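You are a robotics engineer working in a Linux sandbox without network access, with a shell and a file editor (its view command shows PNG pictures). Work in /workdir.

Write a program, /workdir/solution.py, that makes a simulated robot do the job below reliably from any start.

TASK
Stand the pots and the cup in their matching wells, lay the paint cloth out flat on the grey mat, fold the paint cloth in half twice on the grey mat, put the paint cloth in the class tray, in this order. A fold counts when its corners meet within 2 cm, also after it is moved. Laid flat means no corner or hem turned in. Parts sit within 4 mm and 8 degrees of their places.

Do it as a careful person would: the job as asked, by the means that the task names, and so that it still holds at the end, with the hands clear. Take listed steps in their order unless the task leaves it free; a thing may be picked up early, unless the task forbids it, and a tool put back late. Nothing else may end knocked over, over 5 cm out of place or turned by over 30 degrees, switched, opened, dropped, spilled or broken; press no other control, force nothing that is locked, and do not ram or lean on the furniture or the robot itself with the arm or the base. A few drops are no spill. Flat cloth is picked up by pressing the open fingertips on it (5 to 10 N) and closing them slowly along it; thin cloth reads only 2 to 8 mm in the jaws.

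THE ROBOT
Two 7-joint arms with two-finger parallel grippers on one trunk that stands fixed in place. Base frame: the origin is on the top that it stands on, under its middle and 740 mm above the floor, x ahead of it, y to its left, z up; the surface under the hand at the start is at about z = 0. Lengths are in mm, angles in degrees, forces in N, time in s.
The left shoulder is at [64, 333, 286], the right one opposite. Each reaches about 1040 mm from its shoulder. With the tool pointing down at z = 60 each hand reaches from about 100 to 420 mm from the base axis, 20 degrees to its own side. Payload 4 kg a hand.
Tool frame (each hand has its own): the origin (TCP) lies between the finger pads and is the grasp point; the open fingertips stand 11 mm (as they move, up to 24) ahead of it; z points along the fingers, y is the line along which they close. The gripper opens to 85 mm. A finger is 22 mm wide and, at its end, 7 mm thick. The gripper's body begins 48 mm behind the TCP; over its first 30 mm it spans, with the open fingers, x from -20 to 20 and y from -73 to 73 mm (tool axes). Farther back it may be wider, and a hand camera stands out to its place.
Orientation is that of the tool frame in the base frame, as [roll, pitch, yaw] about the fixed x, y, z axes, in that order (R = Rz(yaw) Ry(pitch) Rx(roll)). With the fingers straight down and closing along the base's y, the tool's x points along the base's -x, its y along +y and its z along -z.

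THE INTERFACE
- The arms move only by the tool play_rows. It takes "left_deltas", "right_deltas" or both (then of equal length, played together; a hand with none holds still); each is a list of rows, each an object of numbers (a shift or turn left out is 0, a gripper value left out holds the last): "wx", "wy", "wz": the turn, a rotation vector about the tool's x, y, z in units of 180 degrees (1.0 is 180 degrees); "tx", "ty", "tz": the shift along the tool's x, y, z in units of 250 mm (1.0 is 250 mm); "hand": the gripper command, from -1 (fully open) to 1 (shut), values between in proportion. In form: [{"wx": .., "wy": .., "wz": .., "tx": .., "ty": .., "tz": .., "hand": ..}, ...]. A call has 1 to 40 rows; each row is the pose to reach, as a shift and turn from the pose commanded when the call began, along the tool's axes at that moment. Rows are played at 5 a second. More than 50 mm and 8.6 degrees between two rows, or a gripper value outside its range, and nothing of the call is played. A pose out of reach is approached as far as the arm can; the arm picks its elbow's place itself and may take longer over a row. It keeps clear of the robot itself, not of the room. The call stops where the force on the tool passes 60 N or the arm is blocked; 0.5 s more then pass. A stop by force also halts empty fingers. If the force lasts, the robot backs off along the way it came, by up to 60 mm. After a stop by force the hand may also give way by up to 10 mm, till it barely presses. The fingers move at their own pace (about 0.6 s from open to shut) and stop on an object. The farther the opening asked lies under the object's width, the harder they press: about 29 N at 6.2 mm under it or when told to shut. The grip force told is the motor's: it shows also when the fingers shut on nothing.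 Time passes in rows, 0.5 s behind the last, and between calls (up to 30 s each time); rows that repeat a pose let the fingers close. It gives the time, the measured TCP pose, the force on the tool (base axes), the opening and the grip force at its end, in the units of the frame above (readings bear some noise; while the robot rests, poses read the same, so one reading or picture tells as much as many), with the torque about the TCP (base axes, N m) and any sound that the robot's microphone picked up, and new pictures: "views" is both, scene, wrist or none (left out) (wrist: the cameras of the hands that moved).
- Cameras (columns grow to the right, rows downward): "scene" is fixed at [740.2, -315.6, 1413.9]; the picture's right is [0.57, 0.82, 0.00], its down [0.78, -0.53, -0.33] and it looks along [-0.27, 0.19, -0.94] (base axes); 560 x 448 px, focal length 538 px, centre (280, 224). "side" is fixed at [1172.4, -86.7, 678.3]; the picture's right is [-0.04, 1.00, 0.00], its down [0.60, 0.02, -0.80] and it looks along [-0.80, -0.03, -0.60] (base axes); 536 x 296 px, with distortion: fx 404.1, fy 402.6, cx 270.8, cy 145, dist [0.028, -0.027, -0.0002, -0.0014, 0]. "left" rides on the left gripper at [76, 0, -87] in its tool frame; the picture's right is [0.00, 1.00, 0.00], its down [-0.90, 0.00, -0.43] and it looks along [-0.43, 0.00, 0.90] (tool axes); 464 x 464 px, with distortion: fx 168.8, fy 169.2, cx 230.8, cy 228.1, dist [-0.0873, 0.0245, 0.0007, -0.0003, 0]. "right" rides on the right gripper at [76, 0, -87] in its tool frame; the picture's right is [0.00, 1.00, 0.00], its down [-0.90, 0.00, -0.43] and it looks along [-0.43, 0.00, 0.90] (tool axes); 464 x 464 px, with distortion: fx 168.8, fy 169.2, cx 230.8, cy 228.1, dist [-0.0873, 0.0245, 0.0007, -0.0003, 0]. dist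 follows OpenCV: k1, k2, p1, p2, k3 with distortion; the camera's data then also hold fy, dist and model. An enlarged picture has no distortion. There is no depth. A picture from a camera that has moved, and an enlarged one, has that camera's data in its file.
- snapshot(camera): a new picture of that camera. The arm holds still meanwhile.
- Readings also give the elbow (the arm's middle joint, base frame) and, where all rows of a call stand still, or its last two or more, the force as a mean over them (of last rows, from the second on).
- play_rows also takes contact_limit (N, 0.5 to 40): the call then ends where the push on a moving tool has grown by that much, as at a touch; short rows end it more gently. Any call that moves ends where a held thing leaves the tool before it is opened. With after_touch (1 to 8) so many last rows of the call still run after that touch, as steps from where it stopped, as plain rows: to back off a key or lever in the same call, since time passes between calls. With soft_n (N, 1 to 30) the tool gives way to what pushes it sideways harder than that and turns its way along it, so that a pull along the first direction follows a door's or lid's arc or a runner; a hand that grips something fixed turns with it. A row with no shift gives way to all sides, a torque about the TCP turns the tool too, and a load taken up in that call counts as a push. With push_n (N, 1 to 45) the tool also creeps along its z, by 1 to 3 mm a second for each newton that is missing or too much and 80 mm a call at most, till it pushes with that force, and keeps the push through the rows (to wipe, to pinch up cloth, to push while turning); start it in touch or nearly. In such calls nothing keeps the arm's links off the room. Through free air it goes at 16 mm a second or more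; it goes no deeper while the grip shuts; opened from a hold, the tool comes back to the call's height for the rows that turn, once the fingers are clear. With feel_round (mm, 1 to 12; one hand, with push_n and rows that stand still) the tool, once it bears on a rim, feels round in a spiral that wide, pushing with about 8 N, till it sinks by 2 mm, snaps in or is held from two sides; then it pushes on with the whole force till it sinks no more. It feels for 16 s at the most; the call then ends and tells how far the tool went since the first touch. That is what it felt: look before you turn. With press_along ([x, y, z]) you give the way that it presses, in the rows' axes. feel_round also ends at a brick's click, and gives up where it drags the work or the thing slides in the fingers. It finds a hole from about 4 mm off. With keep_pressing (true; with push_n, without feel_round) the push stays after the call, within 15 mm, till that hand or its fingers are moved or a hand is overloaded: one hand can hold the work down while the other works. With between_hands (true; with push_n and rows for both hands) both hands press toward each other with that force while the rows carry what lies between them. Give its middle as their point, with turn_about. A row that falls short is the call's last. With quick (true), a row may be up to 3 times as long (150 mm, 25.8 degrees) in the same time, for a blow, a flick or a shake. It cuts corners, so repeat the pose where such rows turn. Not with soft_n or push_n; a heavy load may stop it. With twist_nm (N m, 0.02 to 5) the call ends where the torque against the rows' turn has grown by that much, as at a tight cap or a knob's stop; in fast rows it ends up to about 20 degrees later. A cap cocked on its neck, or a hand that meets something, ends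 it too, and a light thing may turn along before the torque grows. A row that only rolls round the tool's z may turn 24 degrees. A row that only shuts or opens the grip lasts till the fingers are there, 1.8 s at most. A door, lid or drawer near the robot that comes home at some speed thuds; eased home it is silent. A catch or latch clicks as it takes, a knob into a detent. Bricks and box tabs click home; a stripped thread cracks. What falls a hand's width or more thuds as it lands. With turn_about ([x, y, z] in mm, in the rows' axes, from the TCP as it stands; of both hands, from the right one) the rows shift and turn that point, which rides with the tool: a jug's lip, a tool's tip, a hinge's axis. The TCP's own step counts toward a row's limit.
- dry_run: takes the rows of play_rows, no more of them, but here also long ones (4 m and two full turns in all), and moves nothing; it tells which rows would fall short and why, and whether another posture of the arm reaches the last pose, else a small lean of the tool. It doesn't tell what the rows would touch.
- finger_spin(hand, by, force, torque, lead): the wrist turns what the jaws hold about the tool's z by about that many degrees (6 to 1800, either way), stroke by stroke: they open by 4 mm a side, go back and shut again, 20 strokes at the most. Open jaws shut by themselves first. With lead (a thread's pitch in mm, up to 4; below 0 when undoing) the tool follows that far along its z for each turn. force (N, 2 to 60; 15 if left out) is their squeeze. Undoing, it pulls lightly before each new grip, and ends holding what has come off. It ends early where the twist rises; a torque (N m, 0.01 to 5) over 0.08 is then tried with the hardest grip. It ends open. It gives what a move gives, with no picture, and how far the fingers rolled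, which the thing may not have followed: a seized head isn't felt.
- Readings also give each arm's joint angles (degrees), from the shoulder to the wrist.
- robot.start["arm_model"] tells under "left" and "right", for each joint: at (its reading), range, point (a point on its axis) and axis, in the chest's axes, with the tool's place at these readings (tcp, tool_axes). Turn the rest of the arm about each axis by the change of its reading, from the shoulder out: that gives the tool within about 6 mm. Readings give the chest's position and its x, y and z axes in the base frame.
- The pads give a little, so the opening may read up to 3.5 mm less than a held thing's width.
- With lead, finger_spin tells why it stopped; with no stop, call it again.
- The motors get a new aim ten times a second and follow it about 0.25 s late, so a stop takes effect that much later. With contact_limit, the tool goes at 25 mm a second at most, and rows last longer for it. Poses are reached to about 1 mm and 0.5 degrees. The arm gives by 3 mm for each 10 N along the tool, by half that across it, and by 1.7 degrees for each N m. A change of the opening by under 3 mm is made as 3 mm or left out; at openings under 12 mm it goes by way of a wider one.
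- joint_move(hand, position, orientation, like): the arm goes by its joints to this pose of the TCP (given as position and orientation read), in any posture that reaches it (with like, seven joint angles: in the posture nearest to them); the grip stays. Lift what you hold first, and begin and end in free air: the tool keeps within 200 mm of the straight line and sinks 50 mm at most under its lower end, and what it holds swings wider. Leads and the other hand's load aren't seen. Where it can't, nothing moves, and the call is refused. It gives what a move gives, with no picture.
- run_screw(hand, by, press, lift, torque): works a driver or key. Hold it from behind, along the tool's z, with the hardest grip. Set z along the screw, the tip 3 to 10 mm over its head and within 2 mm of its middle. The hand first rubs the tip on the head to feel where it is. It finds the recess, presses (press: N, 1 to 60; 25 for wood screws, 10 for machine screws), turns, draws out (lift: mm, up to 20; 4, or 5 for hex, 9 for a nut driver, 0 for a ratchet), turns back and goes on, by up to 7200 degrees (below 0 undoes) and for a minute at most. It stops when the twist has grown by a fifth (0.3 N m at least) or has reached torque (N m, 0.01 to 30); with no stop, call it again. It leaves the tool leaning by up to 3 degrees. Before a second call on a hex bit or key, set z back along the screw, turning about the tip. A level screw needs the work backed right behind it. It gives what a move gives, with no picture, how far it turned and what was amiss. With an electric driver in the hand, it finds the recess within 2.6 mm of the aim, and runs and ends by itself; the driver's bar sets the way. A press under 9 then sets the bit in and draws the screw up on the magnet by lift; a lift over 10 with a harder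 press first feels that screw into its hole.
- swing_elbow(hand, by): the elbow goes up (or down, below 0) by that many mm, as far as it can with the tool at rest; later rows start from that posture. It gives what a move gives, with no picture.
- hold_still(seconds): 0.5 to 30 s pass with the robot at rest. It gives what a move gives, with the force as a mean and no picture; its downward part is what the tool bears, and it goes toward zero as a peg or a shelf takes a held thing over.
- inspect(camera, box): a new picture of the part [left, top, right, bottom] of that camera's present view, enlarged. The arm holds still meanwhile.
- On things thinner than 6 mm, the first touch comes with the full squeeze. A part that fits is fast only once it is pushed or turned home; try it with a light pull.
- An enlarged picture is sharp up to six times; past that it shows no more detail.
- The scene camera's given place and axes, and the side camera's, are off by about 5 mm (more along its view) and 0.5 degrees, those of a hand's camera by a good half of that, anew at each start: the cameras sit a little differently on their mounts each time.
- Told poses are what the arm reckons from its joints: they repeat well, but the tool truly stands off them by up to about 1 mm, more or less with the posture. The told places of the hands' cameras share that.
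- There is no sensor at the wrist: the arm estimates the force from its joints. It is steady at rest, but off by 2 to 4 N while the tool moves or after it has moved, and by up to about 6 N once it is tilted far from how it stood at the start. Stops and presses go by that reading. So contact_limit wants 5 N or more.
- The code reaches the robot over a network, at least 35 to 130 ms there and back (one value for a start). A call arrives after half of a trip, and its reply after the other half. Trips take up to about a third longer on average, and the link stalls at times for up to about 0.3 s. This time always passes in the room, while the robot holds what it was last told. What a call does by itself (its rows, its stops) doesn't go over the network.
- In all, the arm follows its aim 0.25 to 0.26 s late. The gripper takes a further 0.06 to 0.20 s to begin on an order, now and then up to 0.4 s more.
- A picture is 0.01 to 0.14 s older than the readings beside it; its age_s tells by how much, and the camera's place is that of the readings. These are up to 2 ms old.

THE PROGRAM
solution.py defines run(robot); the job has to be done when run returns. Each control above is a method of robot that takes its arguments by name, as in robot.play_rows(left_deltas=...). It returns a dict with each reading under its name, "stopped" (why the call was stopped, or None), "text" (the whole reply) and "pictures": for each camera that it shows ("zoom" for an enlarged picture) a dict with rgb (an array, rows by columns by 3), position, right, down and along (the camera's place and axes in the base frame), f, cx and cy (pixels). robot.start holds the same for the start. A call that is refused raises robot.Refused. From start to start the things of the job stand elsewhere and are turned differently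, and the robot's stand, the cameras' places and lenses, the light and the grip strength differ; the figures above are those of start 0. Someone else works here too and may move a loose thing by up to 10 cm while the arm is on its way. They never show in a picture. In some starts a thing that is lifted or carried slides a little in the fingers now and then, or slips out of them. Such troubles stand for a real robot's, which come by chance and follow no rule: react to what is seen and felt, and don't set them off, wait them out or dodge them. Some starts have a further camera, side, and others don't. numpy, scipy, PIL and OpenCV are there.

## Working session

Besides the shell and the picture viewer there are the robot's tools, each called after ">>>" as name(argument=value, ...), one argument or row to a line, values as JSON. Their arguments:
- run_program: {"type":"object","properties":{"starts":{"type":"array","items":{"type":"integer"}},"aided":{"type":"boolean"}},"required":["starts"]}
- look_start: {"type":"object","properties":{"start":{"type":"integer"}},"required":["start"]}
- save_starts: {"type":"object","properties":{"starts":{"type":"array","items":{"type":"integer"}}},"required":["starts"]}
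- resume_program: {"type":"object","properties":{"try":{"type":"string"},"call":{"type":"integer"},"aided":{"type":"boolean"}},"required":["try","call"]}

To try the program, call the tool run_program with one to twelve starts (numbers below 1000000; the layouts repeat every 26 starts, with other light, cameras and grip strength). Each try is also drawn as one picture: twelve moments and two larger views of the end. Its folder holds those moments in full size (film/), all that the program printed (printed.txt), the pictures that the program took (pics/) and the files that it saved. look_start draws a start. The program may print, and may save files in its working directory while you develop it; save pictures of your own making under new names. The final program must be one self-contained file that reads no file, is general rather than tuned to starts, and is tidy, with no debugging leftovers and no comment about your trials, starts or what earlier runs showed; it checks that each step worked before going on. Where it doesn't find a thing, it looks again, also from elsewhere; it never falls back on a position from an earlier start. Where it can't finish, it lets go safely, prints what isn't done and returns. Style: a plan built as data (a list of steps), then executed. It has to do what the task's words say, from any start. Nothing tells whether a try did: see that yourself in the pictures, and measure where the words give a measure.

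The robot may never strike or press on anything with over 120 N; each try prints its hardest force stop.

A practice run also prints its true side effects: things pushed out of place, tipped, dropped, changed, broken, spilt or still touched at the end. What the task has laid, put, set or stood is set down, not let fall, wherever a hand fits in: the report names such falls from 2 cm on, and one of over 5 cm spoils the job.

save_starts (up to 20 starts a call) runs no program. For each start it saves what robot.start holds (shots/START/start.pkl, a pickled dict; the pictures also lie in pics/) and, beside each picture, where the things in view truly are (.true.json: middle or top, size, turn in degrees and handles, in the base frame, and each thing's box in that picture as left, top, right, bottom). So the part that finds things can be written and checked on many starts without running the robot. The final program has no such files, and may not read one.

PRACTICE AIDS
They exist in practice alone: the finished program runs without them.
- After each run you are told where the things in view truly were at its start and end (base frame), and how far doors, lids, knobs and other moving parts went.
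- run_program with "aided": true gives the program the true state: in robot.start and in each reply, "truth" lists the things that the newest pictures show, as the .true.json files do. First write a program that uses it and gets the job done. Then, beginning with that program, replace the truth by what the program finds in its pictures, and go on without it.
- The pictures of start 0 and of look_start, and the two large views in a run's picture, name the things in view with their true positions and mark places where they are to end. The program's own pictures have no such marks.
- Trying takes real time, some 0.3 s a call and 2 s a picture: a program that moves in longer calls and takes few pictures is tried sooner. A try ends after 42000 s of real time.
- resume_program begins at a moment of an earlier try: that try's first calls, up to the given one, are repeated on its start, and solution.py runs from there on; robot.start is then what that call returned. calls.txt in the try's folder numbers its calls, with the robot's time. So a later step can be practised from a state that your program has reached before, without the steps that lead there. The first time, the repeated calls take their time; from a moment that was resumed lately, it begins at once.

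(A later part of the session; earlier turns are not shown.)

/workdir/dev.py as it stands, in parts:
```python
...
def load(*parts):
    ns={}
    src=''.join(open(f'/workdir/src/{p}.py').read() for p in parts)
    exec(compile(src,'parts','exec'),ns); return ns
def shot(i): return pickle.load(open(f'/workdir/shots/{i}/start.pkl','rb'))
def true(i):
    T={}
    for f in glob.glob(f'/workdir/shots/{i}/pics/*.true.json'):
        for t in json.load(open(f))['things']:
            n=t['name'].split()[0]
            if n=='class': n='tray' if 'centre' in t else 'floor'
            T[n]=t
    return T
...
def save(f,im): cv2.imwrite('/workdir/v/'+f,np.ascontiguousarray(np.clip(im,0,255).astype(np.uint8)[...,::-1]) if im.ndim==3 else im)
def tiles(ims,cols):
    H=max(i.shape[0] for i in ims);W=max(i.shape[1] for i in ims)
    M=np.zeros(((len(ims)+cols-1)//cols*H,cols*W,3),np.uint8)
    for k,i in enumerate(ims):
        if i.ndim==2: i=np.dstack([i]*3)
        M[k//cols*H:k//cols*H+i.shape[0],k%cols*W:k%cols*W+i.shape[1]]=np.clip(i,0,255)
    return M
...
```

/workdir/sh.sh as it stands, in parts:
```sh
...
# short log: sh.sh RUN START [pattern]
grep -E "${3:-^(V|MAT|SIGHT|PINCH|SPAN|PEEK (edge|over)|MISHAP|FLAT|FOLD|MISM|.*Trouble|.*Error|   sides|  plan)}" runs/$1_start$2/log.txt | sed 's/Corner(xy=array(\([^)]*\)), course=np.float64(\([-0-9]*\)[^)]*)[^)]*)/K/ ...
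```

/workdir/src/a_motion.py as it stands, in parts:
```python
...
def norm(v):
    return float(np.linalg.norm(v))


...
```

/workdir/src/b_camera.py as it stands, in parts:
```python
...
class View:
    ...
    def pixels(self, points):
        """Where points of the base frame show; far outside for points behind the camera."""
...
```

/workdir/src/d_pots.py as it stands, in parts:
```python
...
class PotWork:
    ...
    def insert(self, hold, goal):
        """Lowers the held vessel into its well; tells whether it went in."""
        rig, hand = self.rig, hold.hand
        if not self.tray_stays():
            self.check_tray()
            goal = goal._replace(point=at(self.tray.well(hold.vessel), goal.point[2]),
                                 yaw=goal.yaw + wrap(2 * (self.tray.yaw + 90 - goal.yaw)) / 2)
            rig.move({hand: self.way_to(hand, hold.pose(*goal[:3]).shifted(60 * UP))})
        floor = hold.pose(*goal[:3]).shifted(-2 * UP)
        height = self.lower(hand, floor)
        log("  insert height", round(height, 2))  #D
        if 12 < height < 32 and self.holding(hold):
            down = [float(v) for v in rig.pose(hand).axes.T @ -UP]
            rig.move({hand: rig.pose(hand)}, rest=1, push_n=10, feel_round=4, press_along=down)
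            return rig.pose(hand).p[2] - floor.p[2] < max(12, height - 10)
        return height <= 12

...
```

```bash
cd /workdir; ls -d runs/008* ; for d in runs/008_start*; do echo "== $d $(grep -c . $d/log.txt) $(grep '^     \.' $d/log.txt | tail -1 | cut -c1-30)"; grep -v '^     \.\|dry\|  try\|survey\|dots\|tray check\|over goal\|  !' $d/log.txt | sed 's/, /,/g; s/np.float64//g' | cut -c1-100 | awk '{printf "%s | ", $0} END {print ""}' | sed 's/  */ /g; s/insert height/ih/g' | cut -c1-1300; done 2>/dev/null | head -40; ls shots | head -50 | tr '\n' ' '; ls runs/008_start1
```

```text
runs/008_start1
runs/008_start10
runs/008_start11
runs/008_start19
runs/008_start22
runs/008_start25
runs/008_start4
runs/008_start7
== runs/008_start1 176      . t=205.8 R770 r:[452.8,-
tray [ 494.63 -313.15] -0.01 ['black','blue','red','yellow','white'] [ 2.61 -0.39 -3.98 0.23 -0. | sight cup 0.99 [ 563.9 -134.8 30. ] 1.04 [565.0,-134.0,30.0] | ih 1.9 | seated? cup [-0.7 1.7] 0.83 [405.0,-405.0,36.0] | sight black pot 0.97 [ 321. -133.8 22. ] 1.39 [322.0,-134.0,22.0] | ih 2.2 | seated? black pot [0.7 1.2] 1.16 [403.0,-364.0,28.0] | sight blue pot 0.97 [ 410.5 -154.7 22. ] 1.2 [411.0,-154.0,22.0] | ih 2.1 | seated? blue pot [0.3 1. ] 1.23 [402.0,-325.0,28.0] | sight red pot 0.95 [ 67.3 -90.1 22. ] 1.23 [68.0,-90.0,22.0] | sight red pot 0.99 [ 67.9 -90.8 22. ] 1.13 [68.0,-90.0,22.0] | ih 2.23 | seated? red pot [ 1.2 -0.2] 1.19 [402.0,-288.0,28.0] | sight yellow pot 1.0 [ 237.4 -199.9 22. ] 1.08 [238.0,-199.0,22.0] | ih 1.8 | seated? yellow pot [0.3 0.3] 1.09 [402.0,-248.0,28.0] | sight white pot 0.49 [ 68.9 -227.5 22. ] 0.4 [107.0,-225.0,22.0] | examine white pot 3 Lie(centre=array([ 238.85274005,-355.90538936, 55.0387491 ]),axis=array([0.04 | examine white pot 3 Lie(centre=array([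 -18.41752808,-348.75323184, 87.74963865]),axis=array([-0.9 | seated? white pot [-1. 0.6] 0.6 [107.0,-225.0,22.0] | examine white pot 0 None [107.0,-225.0,22.0] | examine white pot 3 Lie(centre=array([ 105.02213233,-225.89310009, 21.56364983]),axis=array([0.00 | ih 1.64 | seated? white 
== runs/008_start10 127      . t=137.1 R507 r:[377.6,-
tray [ 445.79 -260.57] -0.15 ['black','blue','red','yellow','white'] [ 2.52 2.76 -1.14 -0.07 0.09 | sight cup 0.98 [495.9 -67.8 30. ] 1.13 [496.0,-70.0,30.0] | ih 1.6 | seated? cup [0.5 1.6] 0.83 [356.0,-356.0,36.0] | sight black pot 0.99 [ 68.2 -88.2 22. ] 1.33 [67.0,-90.0,22.0] | ih 2.33 | seated? black pot [0.9 0.9] 1.15 [354.0,-314.0,28.0] | sight blue pot 1.0 [160.9 -69.8 22. ] 1.21 [160.0,-71.0,22.0] | ih 1.93 | seated? blue pot [0.7 0.4] 1.24 [353.0,-276.0,28.0] | sight red pot 0.97 [ 368.5 -104.8 22. ] 1.24 [368.0,-106.0,22.0] | ih 1.9 | seated? red pot [1.1 0.2] 1.23 [354.0,-238.0,28.0] | sight yellow pot 0.9 [ 88.7 -225.8 22. ] 1.14 [88.0,-228.0,22.0] | ih 2.24 | seated? yellow pot [ 1. -0.7] 1.0 [354.0,-201.0,28.0] | sight white pot 0.93 [304.7 -72.4 22. ] 1.17 [305.0,-75.0,22.0] | ih 1.9 | seated? white pot [ 0.4 -0.7] 1.06 [354.0,-163.0,28.0] | POTS DONE 6 | 
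== runs/008_start11 128      . t=138.8 R533 r:[375.4,-
tray [ 444.18 -263.19] 0.06 ['black','blue','red','yellow','white'] [ 0.13 -0.37 -0.01 0.1 -0.23 - | sight cup 0.97 [532.6 -60.9 30. ] 1.05 [533.0,-60.0,30.0] | ih 1.5 | seated? cup [-1. 1.3] 0.83 [354.0,-355.0,36.0] | sight black pot 0.95 [178.7 -77.1 22. ] 1.4 [180.0,-76.0,22.0] | ih 2.03 | seated? black pot [0. 0.5] 1.26 [352.0,-315.0,28.0] | sight blue pot 0.95 [89.1 -1. 22. ] 1.15 [90.0,0.0,22.0] | ih 2.33 | seated? blue pot [ 1.1 -0.4] 1.23 [353.0,-278.0,28.0] | sight red pot 0.97 [419.7 -84.5 22. ] 1.18 [420.0,-83.0,22.0] | ih 4.2 | seated? red pot [0.6 0.1] 1.19 [352.0,-238.0,28.0] | sight yellow pot 0.96 [ 12.7 -86.4 22. ] 1.13 [14.0,-86.0,22.0] | ih 2.4 | seated? yellow pot [-0.1 -1.6] 1.01 [352.0,-202.0,28.0] | sight white pot 0.88 [ 114. -138.1 22. ] 1.05 [115.0,-137.0,22.0] | ih 1.82 | seated? white pot [-1. -1.3] 1.0 [352.0,-164.0,28.0] | POTS DONE 6 | 
== runs/008_start19 123      . t=136.2 R491 r:[374.0,-
tray [ 444.03 -313.64] -0.37 ['black','blue','red','yellow','white'] [-1.6 1.38 1.17 -0.13 0.07 | sight cup 1.0 [ 421.9 -142.2 30. ] 1.06 [423.0,-142.0,30.0] | ih 1.7 | seated? cup [-1.5 0.8] 0.85 [354.0,-406.0,36.0] | sight black pot 0.94 [ 116.4 -144. 22. ] 1.4 [118.0,-144.0,22.0] | ih 2.32 | seated? black pot [-0.6 1.1] 1.27 [351.0,-364.0,28.0] | sight blue pot 0.94 [ 169. -210.3 22. ] 1.27 [171.0,-209.0,22.0] | ih 1.78 | seated? blue pot [0.5 0.9] 1.24 [352.0,-325.0,28.0] | sight red pot 0.94 [ 206. -138.3 22. ] 1.28 [207.0,-137.0,22.0] | ih 2.3 | seated? red pot [0.5 0.2] 1.21 [352.0,-287.0,28.0] | sight yellow pot 0.86 [ 55.5 -221.5 22. ] 1.12 [57.0,-222.0,22.0] | ih 2.74 | seated? yellow pot [ 0.4 -0.3] 1.03 [352.0,-250.0,28.0] | sight white pot 0.95 [ 278.8 -138.3 22. ] 1.18 [280.0,-138.0,22.0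] | ih 1.93 | seated? white pot [-0. -1.2] 0.86 [353.0,-213.0,28.0] | POTS DONE 6 | 
== runs/008_start22 215      . t=228.2 R852 r:[380.6,-
tray [ 446.74 -462.98] 0.0 ['black','blue','red','yellow','white'] [-1.49 -0.36 -1.26 -0.03 -0.2 -0 | sight cup 1.0 [ 481. -289.8 30. ] 0.94 [479.0,-290.0,30.0] | ih 11.8 | seated? cup [-8.9 -2.6] 0.56 [351.0,-557.0,40.0] | examine cup 3 Lie(centre=array([ 352.91425891,-557.54091436, 39.01332423]),axis=array([-0.2835822 | examine cup 3 Lie(centre=array([ 473.63772029,-160.46295668, 28.74493747]),axis=array([0.00895611 | ih 0.4 | seated? cup [0.6 1. ] 0.84 [357.0,-555.0,36.0] | sight black pot 0.98 [ 590.5 -275.6 22. ] 1.17 [589.0,-275.0,22.0] | ih 1.1 | seated? black pot [2.2 0.3] 1.05 [356.0,-514.0,28.0] | sight blue pot 0.94 [ -9.1 -162.6 22. ] 1.15 [-9.0,-161.0,22.0] | ih 2.68 | seated? blue pot [ 2.3 -0.1] 1.11 [356.0,-475.0,28.0] | sight red pot 0.98 [ 362.3 -266.6 22. ] 1.11 [361.0,-266.0,22.0] | ih 2.3 | seated? red pot [2. 0.] 0.92 [355.0,-437.0,28.0] | sight yellow pot 0.87 [ 139.9 -287.5 22. ] 1.06 [139.0,-286.0,22.0] | ih 16.1 | seated? yellow pot [ 0.9 -1.3] 0.68 [355.0,-401.0,28.0] | examine yellow pot 3 Lie(centre=array([ 356.35176938,-400.99686328, 28.85595237]),axis=array([ 0. | ih 2.9 | seated? yellow pot [ 1.4 -0.4] 0.99 [356.0,-400.0,28.0] | sight white pot 1.0 [ 277.6 -278.5 22. ] 1.13 [277.0,-277.0,22.0] | ih 2.0 | seated? white pot [-0.1 -0.2] 0.8 [357.0,-36
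== runs/008_start25 141      . t=145.2 R550 r:[378.1,-
tray [ 446.37 -361.6 ] 0.02 ['black','blue','red','yellow','white'] [-1.14 -1.6 5.36 0.36 -0.15 - | sight cup 0.96 [ 383.5 -162.8 30. ] 0.99 [382.0,-164.0,30.0] | ih 11.2 | seated? cup [-0.3 1.5] 0.81 [355.0,-456.0,36.0] | sight black pot 0.94 [ 308.3 -206.1 22. ] 1.26 [307.0,-207.0,22.0] | ih 1.93 | seated? black pot [1.3 1.1] 1.02 [354.0,-414.0,28.0] | sight blue pot 0.93 [ 106.7 -170. 22. ] 1.22 [106.0,-170.0,22.0] | ih 1.98 | seated? blue pot [1.8 0.7] 1.16 [354.0,-375.0,28.0] | sight red pot 0.97 [ 558.2 -179.3 22. ] 1.15 [557.0,-180.0,22.0] | ih 2.1 | seated? red pot [2.1 0.1] 1.06 [355.0,-338.0,28.0] | sight yellow pot 0.97 [ 68.8 -51.1 22. ] 1.07 [68.0,-52.0,22.0] | ih 2.33 | seated? yellow pot [0.8 0.3] 1.03 [354.0,-298.0,28.0] | sight white pot 0.82 [ 21.6 -196.6 22. ] 0.98 [21.0,-197.0,22.0] | ih 16.38 | seated? white pot [ 0.4 -1.5] 0.85 [355.0,-262.0,28.0] | POTS DONE 6 | 
== runs/008_start4 920      . t=1506.8 R8212 r:[518.2
tray [ 495.64 -314.04] -0.01 ['black','blue','red','yellow','white'] [-2.66 1.52 0.2 -0.11 0.15 | sight cup 0.99 [ 548.2 -128.4 30. ] 0.97 [548.0,-127.0,30.0] | ih 1.7 | seated? cup [0.5 1.9] 0.81 [406.0,-406.0,36.0] | sight black pot 0.94 [ 120.8 -178.8 22. ] 1.26 [120.0,-176.0,22.0] | ih 1.48 | seated? black pot [1.7 0.8] 1.03 [404.0,-363.0,28.0] | sight blue pot 0.98 [ 294.3 -148. 22. ] 1.15 [293.0,-147.0,22.0] | ih 1.83 | seated? blue pot [1.4 0.2] 1.18 [404.0,-327.0,28.0] | sight red pot 0.99 [ 436.6 -123.4 22. ] 1.08 [435.0,-122.0,22.0] | ih 2.3 | seated? red pot [ 1.8 -1.1] 1.09 [404.0,-289.0,28.0] | sight yellow pot 0.93 [ 238.1 -219.6 22. ] 1.06 [237.0,-220.0,22.0] | ih 15.72 | seated? yellow pot [ 1.3 11.3] 0.8 [409.0,-252.0,37.0] | examine yellow pot 3 Lie(centre=array([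 408.56241573,-254.56966307, 38.92629939]),axis=array([0.0 | examine yellow pot 3 Lie(centre=array([347.90035881,-10.28510132, 21.84243696]),axis=array([0.0407 | ih 16.5 | seated? yellow pot [ 2.9 -7.8] 0.85 [403.0,-258.0,28.0] | examine yellow pot 3 Lie(centre=array([ 402.64651462,-257.14855797, 28.38700516]),axis=array([ 0. | seated? yellow pot [15.8 3.9] 1.09 [402.0,-257.0,28.0] | examine yellow pot 3 Lie(centre=array([ 402.18579433,-258.84461496, 28.55923464]),axis=array([0.0 | ih 0.4 | seated? yell
== runs/008_start7 277      . t=357.2 R1319 r:[427.2,
tray [ 494.94 -363.37] 0.0 ['black','blue','red','yellow','white'] [ 2.59 -0. -1.64 0.3 -0.12 -0 | sight cup 0.99 [ 500.8 -189.5 30. ] 1.02 [500.0,-189.0,30.0] | ih 2.6 | seated? cup [0.1 1.2] 0.81 [405.0,-456.0,36.0] | sight black pot 0.94 [ 246.7 -204.4 22. ] 1.34 [246.0,-204.0,22.0] | ih 1.9 | seated? black pot [ 1.3 -0.4] 1.17 [403.0,-416.0,28.0] | sight blue pot 0.94 [ -1.5 -115.1 22. ] 1.24 [-2.0,-114.0,22.0] | DROPPED | examine blue pot 2 Lie(centre=array([439.25804653,541.0735598 , 24.75160085]),axis=array([ 0.17544 | seated? blue pot [0.5 0.4] 0.7 [450.0,-125.0,15.0] | examine blue pot 3 Lie(centre=array([ 4.07299524e+02,-3.81398867e+02,-1.33443298e-01]),axis=array( | examine blue pot 3 Lie(centre=array([ 450.04856778,-126.05602702, 14.29478881]),axis=array([ 0.96 | examine blue pot 3 Lie(centre=array([526.19202322, 24.54729828, 22.89172872]),axis=array([-0.01507 | examine blue pot 3 Lie(centre=array([346.29993428, 29.07043406, 13.68206498]),axis=array([ 0.79035 | examine blue pot 3 Lie(centre=array([345.35440989, 25.14188093, 20.74682744]),axis=array([ 0.02079 | DROPPED | seated? blue pot [-0.1 0.5] 0.69 [409.0,-329.0,42.0] | examine blue pot 3 Lie(centre=array([ 409.01065785,-330.45094304, 40.70927017]),axis=array([0.005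 | ih 0.9 | seated? blue pot [0.8 0.7] 1.24 [403.
0 1 10 11 12 13 14 15 16 17 18 19 2 20 21 22 23 24 25 26 27 28 29 3 30 31 32 33 34 35 36 37 38 39 4 5 6 7 8 9 calls.txt
film.png
log.txt
printed.txt
solution.py
```

```bash
cd /workdir; cat dev.py; ls shots/4 shots/4/pics; python3 - <<'E'
import cv2,numpy as np,json,glob
ims=[]
for s in (4,6,15,16):
    f=sorted(glob.glob(f'shots/{s}/pics/*scene.png'))[0]; im=cv2.imread(f)
    T=json.load(open(f.replace('.png','.true.json')))
    T=T if isinstance(T,list) else T.get('things',T)
    c=[t for t in T if t['name'].startswith('paint cloth')][0]; b=c['box']; cx,cy=int((b[0]+b[2])/2),int((b[1]+b[3])/2)
    ims.append(cv2.resize(im[max(cy-60,0):max(cy-60,0)+120,max(cx-60,0):max(cx-60,0)+120],None,fx=3,fy=3,interpolation=cv2.INTER_CUBIC))
cv2.imwrite('v/a.png',np.hstack(ims))
E
```

```text
import pickle, json, glob, os, sys
import numpy as np, cv2
def load(*parts):
    ns={}
    src=''.join(open(f'/workdir/src/{p}.py').read() for p in parts)
    exec(compile(src,'parts','exec'),ns); return ns
def shot(i): return pickle.load(open(f'/workdir/shots/{i}/start.pkl','rb'))
def true(i):
    T={}
    for f in glob.glob(f'/workdir/shots/{i}/pics/*.true.json'):
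        for t in json.load(open(f))['things']:
            n=t['name'].split()[0]
            if n=='class': n='tray' if 'centre' in t else 'floor'
            T[n]=t
    return T
def pic(f):
    f=f[:-4] if f.endswith('.png') else f
    d=json.load(open(f+'.json')); d['rgb']=cv2.imread(f+'.png')[...,::-1].copy(); return d
def save(f,im): cv2.imwrite('/workdir/v/'+f,np.ascontiguousarray(np.clip(im,0,255).astype(np.uint8)[...,::-1]) if im.ndim==3 else im)
def tiles(ims,cols):
    H=max(i.shape[0] for i in ims);W=max(i.shape[1] for i in ims)
    M=np.zeros(((len(ims)+cols-1)//cols*H,cols*W,3),np.uint8)
    for k,i in enumerate(ims):
        if i.ndim==2: i=np.dstack([i]*3)
        M[k//cols*H:k//cols*H+i.shape[0],k%cols*W:k%cols*W+i.shape[1]]=np.clip(i,0,255)
    return M
import re
def runviews(run,ns,hand='right',gap=None):
    """wrist views of a run with the mount from its log; .tcp is worked out from the camera"""
    m=np.zeros(6); gaps=[]
    for l in open(f'/workdir/runs/{run}/log.txt'):
        if l.startswith('tray ') and hand=='right': m=np.array(re.findall(r'\[(.*?)\]',l)[2].split(),float)
        if l.startswith('mount '+hand): m=np.array(re.findall(r'\[(.*?)\]',l)[0].split(),float)
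        q=re.search(hand[0]+r':\[(.*?)\] F\[(.*?)\] g([\d.]+)',l)
        if q and l.rstrip().endswith(('right','left')): gaps.append((np.array(q[1].split(','),float),float(q[3]),float(re.search(r't=([\d.]+)',l)[1])))
    out=[]
    for f in sorted(glob.glob(f'/workdir/runs/{run}/pics/*_{hand}.png'))[1:]:
        P=pic(f); d,a=np.array(P['down']),np.array(P['along']); x=-0.9026*d-0.4305*a; z=-0.4305*d+0.9026*a
        tcp=np.array(P['position'])-76*x+87*z
        g=min(gaps,key=lambda g:np.linalg.norm(g[0]-tcp))
        v=ns['View'](P,g[1]).remounted(m); v.name=os.path.basename(f)[:3]; v.tcp=tcp; v.gap=g[1]; v.t=g[2]; out.append(v)
    return out
shots/4:
pics
start.pkl

shots/4/pics:
000_left.json
000_left.png
000_left.true.json
000_right.json
000_right.png
000_right.true.json
000_scene.json
000_scene.png
000_scene.true.json
000_side.json
000_side.png
000_side.true.json
```

View /workdir/v/a.png

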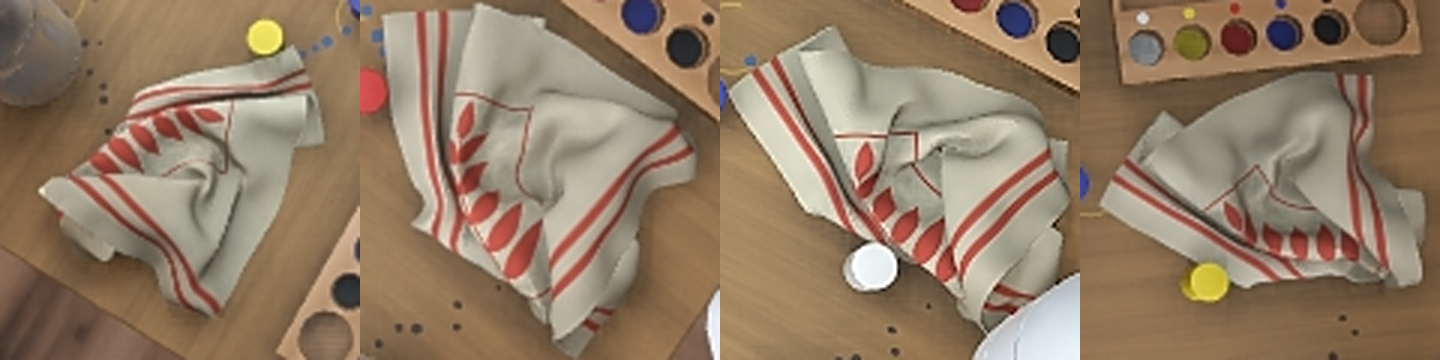

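```bash
cd /workdir; grep -n -B6 -A10 'sight yellow' runs/008_start4/log.txt | sed 's/, /,/g; s/np.float64//g' | cut -c1-150 | head -24; python3 - <<'E'
from dev import *
S=shot(4); T=true(4); print(T['paint']); 
ns=load('a_motion','b_camera')
ims=[]
for cam in ('scene','side','right','left'):
    v=ns['View'](S['pictures'][cam]); p=v.pixels(np.array([237,-220,22.])); r=int(np.linalg.norm(v.pixels(np.array([237,-150,22.]))-p))+4
    x,y=int(p[0]),int(p[1]); im=v.rgb[max(y-r,0):y+r,max(x-r,0):x+r]
    if im.size: ims.append(cv2.resize(im,(300,300),interpolation=cv2.INTER_CUBIC))
save('a.png',tiles(ims,4))
E
```

```text
79-     . t=92.1 R340 r:[428.0,-365.8,116.8] F[0,1,-1] g40.0 q[-41,34,-50,116,36,47,60] right
80-  tray check 5 [[-1.2,-0.0],[0.2,-0.0]]
81-  seated? red pot [ 1.8 -1.1] 1.09 [404.0,-289.0,28.0]
82-  try right 250 -24 0 13 Goal(point=array([ 403.48184555,-251.64397867,  36.        ]),yaw=269.4746192284015,slope=0,in_well=True) 14.5
83-   dry: every row is in reach
84-     . t=95.7 R355 r:[240.4,-217.4,94.0] F[1,0,-2] g44.6 q[17,33,-39,127,32,56,-11] right
85:  sight yellow pot 0.93 [ 238.1 -219.6   22. ] 1.06 [237.0,-220.0,22.0]
86-     . t=96.5 R358 r:[239.9,-215.0,73.7] F[1,-1,-2] g44.6 q[19,36,-37,128,35,53,-13] 
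87-     . t=98.5 R368 r:[239.8,-214.8,41.7] F[2,-1,-2] g44.6 q[22,41,-34,129,40,48,-19] 
88-     . t=100.0 R384 r:[240.4,-214.8,42.4] F[2,-1,-1] g29.2 q[22,41,-34,129,40,48,-19] 
89-     . t=102.4 R413 r:[403.4,-246.1,96.0] F[1,-1,-1] g29.5 q[5,39,-38,112,47,63,18] right
90-  over goal [ 403.5 -251.6   36. ] [403.0,-251.0,76.0]
91-  dots [0.66 0.33]
92-     . t=105.1 R448 r:[404.0,-244.2,61.4] F[1,0,1] g29.5 q[8,43,-35,113,50,59,14] 
93-       ! stopped in row 10 (right hand): the force on the tool changed by as much as was asked; the commanded pose now lies on the row's line,as fa
94-     . t=106.3 R466 r:[404.0,-244.9,61.6] F[3,0,2] g29.5 q[8,43,-35,114,51,59,13] 
95-       ! stopped in row 3 (right hand): the force on the tool changed by as much as was asked; the commanded pose now lies on the row's line,as far
{'name': 'paint cloth', 'centre': [226.0, -357.0, 24.0], 'corners': [[304.0, -246.0, 1.0], [258.0, -212.0, 25.0], [146.0, -420.0, 55.0], [315.0, -440.0, 10.0]], 'top_z': 74.0, 'own_corners': [[249.0, -349.0, 1.0], [150.0, -424.0, 1.0], [295.0, -419.0, 1.0], [258.0, -212.0, 25.0]], 'lies_open': 0.28, 'box': [-51, -53, 101, 67]}
```

View /workdir/v/a.png

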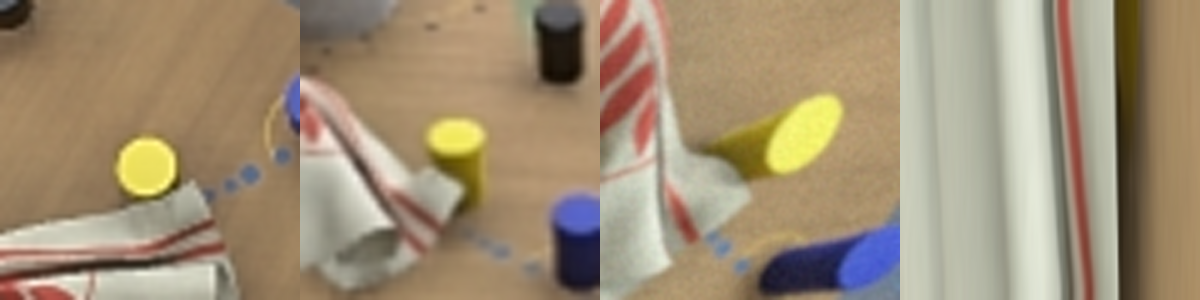

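```bash
cd /workdir; ls runs/033_start13 runs/033_start13/pics | tr '\n' ' '; for r in 028_start2 028_start25 028_start13 033_start13; do echo; echo $r; grep -E '^(FOLDED|MISM|SIGHT)' runs/$r/log.txt | tail -6 | cut -c1-150; done; cat t15.py
```

```text
runs/033_start13: calls.txt film film.png log.txt pics printed.txt sight01.png sight02.png sight03.png solution.py x_closed.png x_ridge.png  runs/033_start13/pics: 101_zoom.json 101_zoom.png 102_right.json 102_right.png 103_zoom.json 103_zoom.png 110_right.json 110_right.png 111_zoom.json 111_zoom.png 114_right.json 114_right.png 115_zoom.json 115_zoom.png 119_scene.json 119_scene.png 121_scene.json 121_scene.png 123_left.json 123_left.png 123_right.json 123_right.png 124_zoom.json 124_zoom.png 130_scene.json 130_scene.png 133_scene.json 133_scene.png 135_scene.json 135_scene.png 137_left.json 137_left.png 137_right.json 137_right.png 138_zoom.json 138_zoom.png 
028_start2
MISMATCH1 1 2
SIGHT 10 right 308.7 ('[[641,279,1],[628,280,1],[640,280,9],[641,279,3]]', 0.26) [(2, 4, -1, 1.0, 1.0), (1, 124, 1, 0.99, 1.0)]
FOLDED excess [3.6 4.8 3.2 5. ] 0.263
MISMATCH2 13
SIGHT 11 right 347.1 ('[[608,-175,8],[606,-178,7],[586,-159,15],[608,-174,10]]', 0.28) [(3, 17, -1, 0.93, 0.0)]
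MISMATCH3 28 347.1

028_start25
MISMATCH1 3 4
SIGHT 7 right 227.8 ('[[612,-9,4],[607,-13,6],[600,-11,2],[617,2,1]]', 0.27) [(2, 130, -1, 0.98, 1.0), (0, 7, 1, 0.96, 1.0)]
FOLDED excess [ 5.6 13.8  6.7  2.8] 0.273
MISMATCH2 21
SIGHT 8 right 261.5 ('[[600,-332,6],[555,-449,9],[551,-447,7],[592,-307,19]]', 0.28) [(1, 4, 1, 1.0, 1.0), (2, 131, -1, 0.99, 1.0)]
MISMATCH3 147 261.5

028_start13
SIGHT 8 right 245.3 ('[[720,186,-11],[656,36,3],[650,31,1],[705,131,20]]', 0.33) [(2, 130, -1, 1.0, 1.0), (1, 9, 1, 0.95, 1.0)]
SIGHT 9 right 247.3 ('[[720,186,-11],[656,36,3],[650,31,1],[705,131,20]]', 0.33) [(2, 132, -1, 1.0, 1.0), (1, 9, 1, 0.9, 1.0), (0, 6, 1, 0.64, 1.0)]
FOLDED excess [-2.2 64.3 44.  70.7] 0.339
MISMATCH2 170
SIGHT 10 right 287.1 ('[[654,-239,1],[604,-403,8],[600,-402,7],[577,-248,7]]', 0.29) [(1, 4, 1, 1.0, 1.0), (2, 132, -1, 0.99, 1.0)]
MISMATCH3 172 287.1

033_start13
FOLDED excess [6.9 5.5 5.5 2.2] 0.522
SIGHT 2 right 251.4 ('[[638,25,1],[639,24,3],[623,28,1],[627,32,2]]', 0.25) [(1, 4, 1, 0.99, 1.0), (2, 114, -1, 0.99, 1.0)]
FOLDED excess [ 8.9  4.7  1.3 -6.4] 0.251
MISMATCH2 16
SIGHT 3 right 280.4 ('[[601,-393,9],[602,-395,11],[599,-389,7],[600,-385,8]]', 0.25) [(1, 3, 1, 1.0, 1.0), (2, 135, -1, 0.98, 1.0)]
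MISMATCH3 10 280.4
import sys, glob, numpy as np, dev, cv2
import solution as S
S.log=lambda *a:None
ims=[]
for a in sys.argv[2:]:
    s,k=a.split(':'); fs=sorted(glob.glob(f'runs/{sys.argv[1]}_start{s}/pics/*_zoom.png')); v=S.View(dev.pic(fs[int(k)-1]))
    c=v.position+v.axes[2]*0; d=v.axes.T@np.array([(v.rgb.shape[1]/2-v.centre[0])/v.focal[0],(v.rgb.shape[0]/2-v.centre[1])/v.focal[1],1]); c=(v.position-d*v.position[2]/d[2])[:2]
    C=S.ClothSight(v,c,260); ims+=[C.picture[::-1,::-1],np.dstack([C.maps['red'],C.maps['cloth'],C.patch])[::-1,::-1]*255]
    print(a,[(k.xy.round().tolist(),round(k.score,2),round(k.tip,2)) for k in C.corners])
dev.save('a.png',dev.tiles(ims,4))
```

```bash
cd /workdir; python3 - <<'E'
import cv2,numpy as np,glob
def z(r,k): return sorted(glob.glob(f'runs/{r}/pics/*_zoom.png'))[k]
fs=[z('028_start2',-2),z('028_start25',-2),'runs/033_start13/pics/124_zoom.png','runs/033_start13/pics/138_zoom.png']
ims=[cv2.imread(f) for f in fs]; print([i.shape for i in ims]); ims=[cv2.resize(i,(int(i.shape[1]*360/i.shape[0]),360),interpolation=cv2.INTER_AREA) for i in ims]
cv2.imwrite('v/a.png',np.hstack(ims))
E
```

```text
[(464, 464, 3), (464, 464, 3), (464, 464, 3), (464, 464, 3)]
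```

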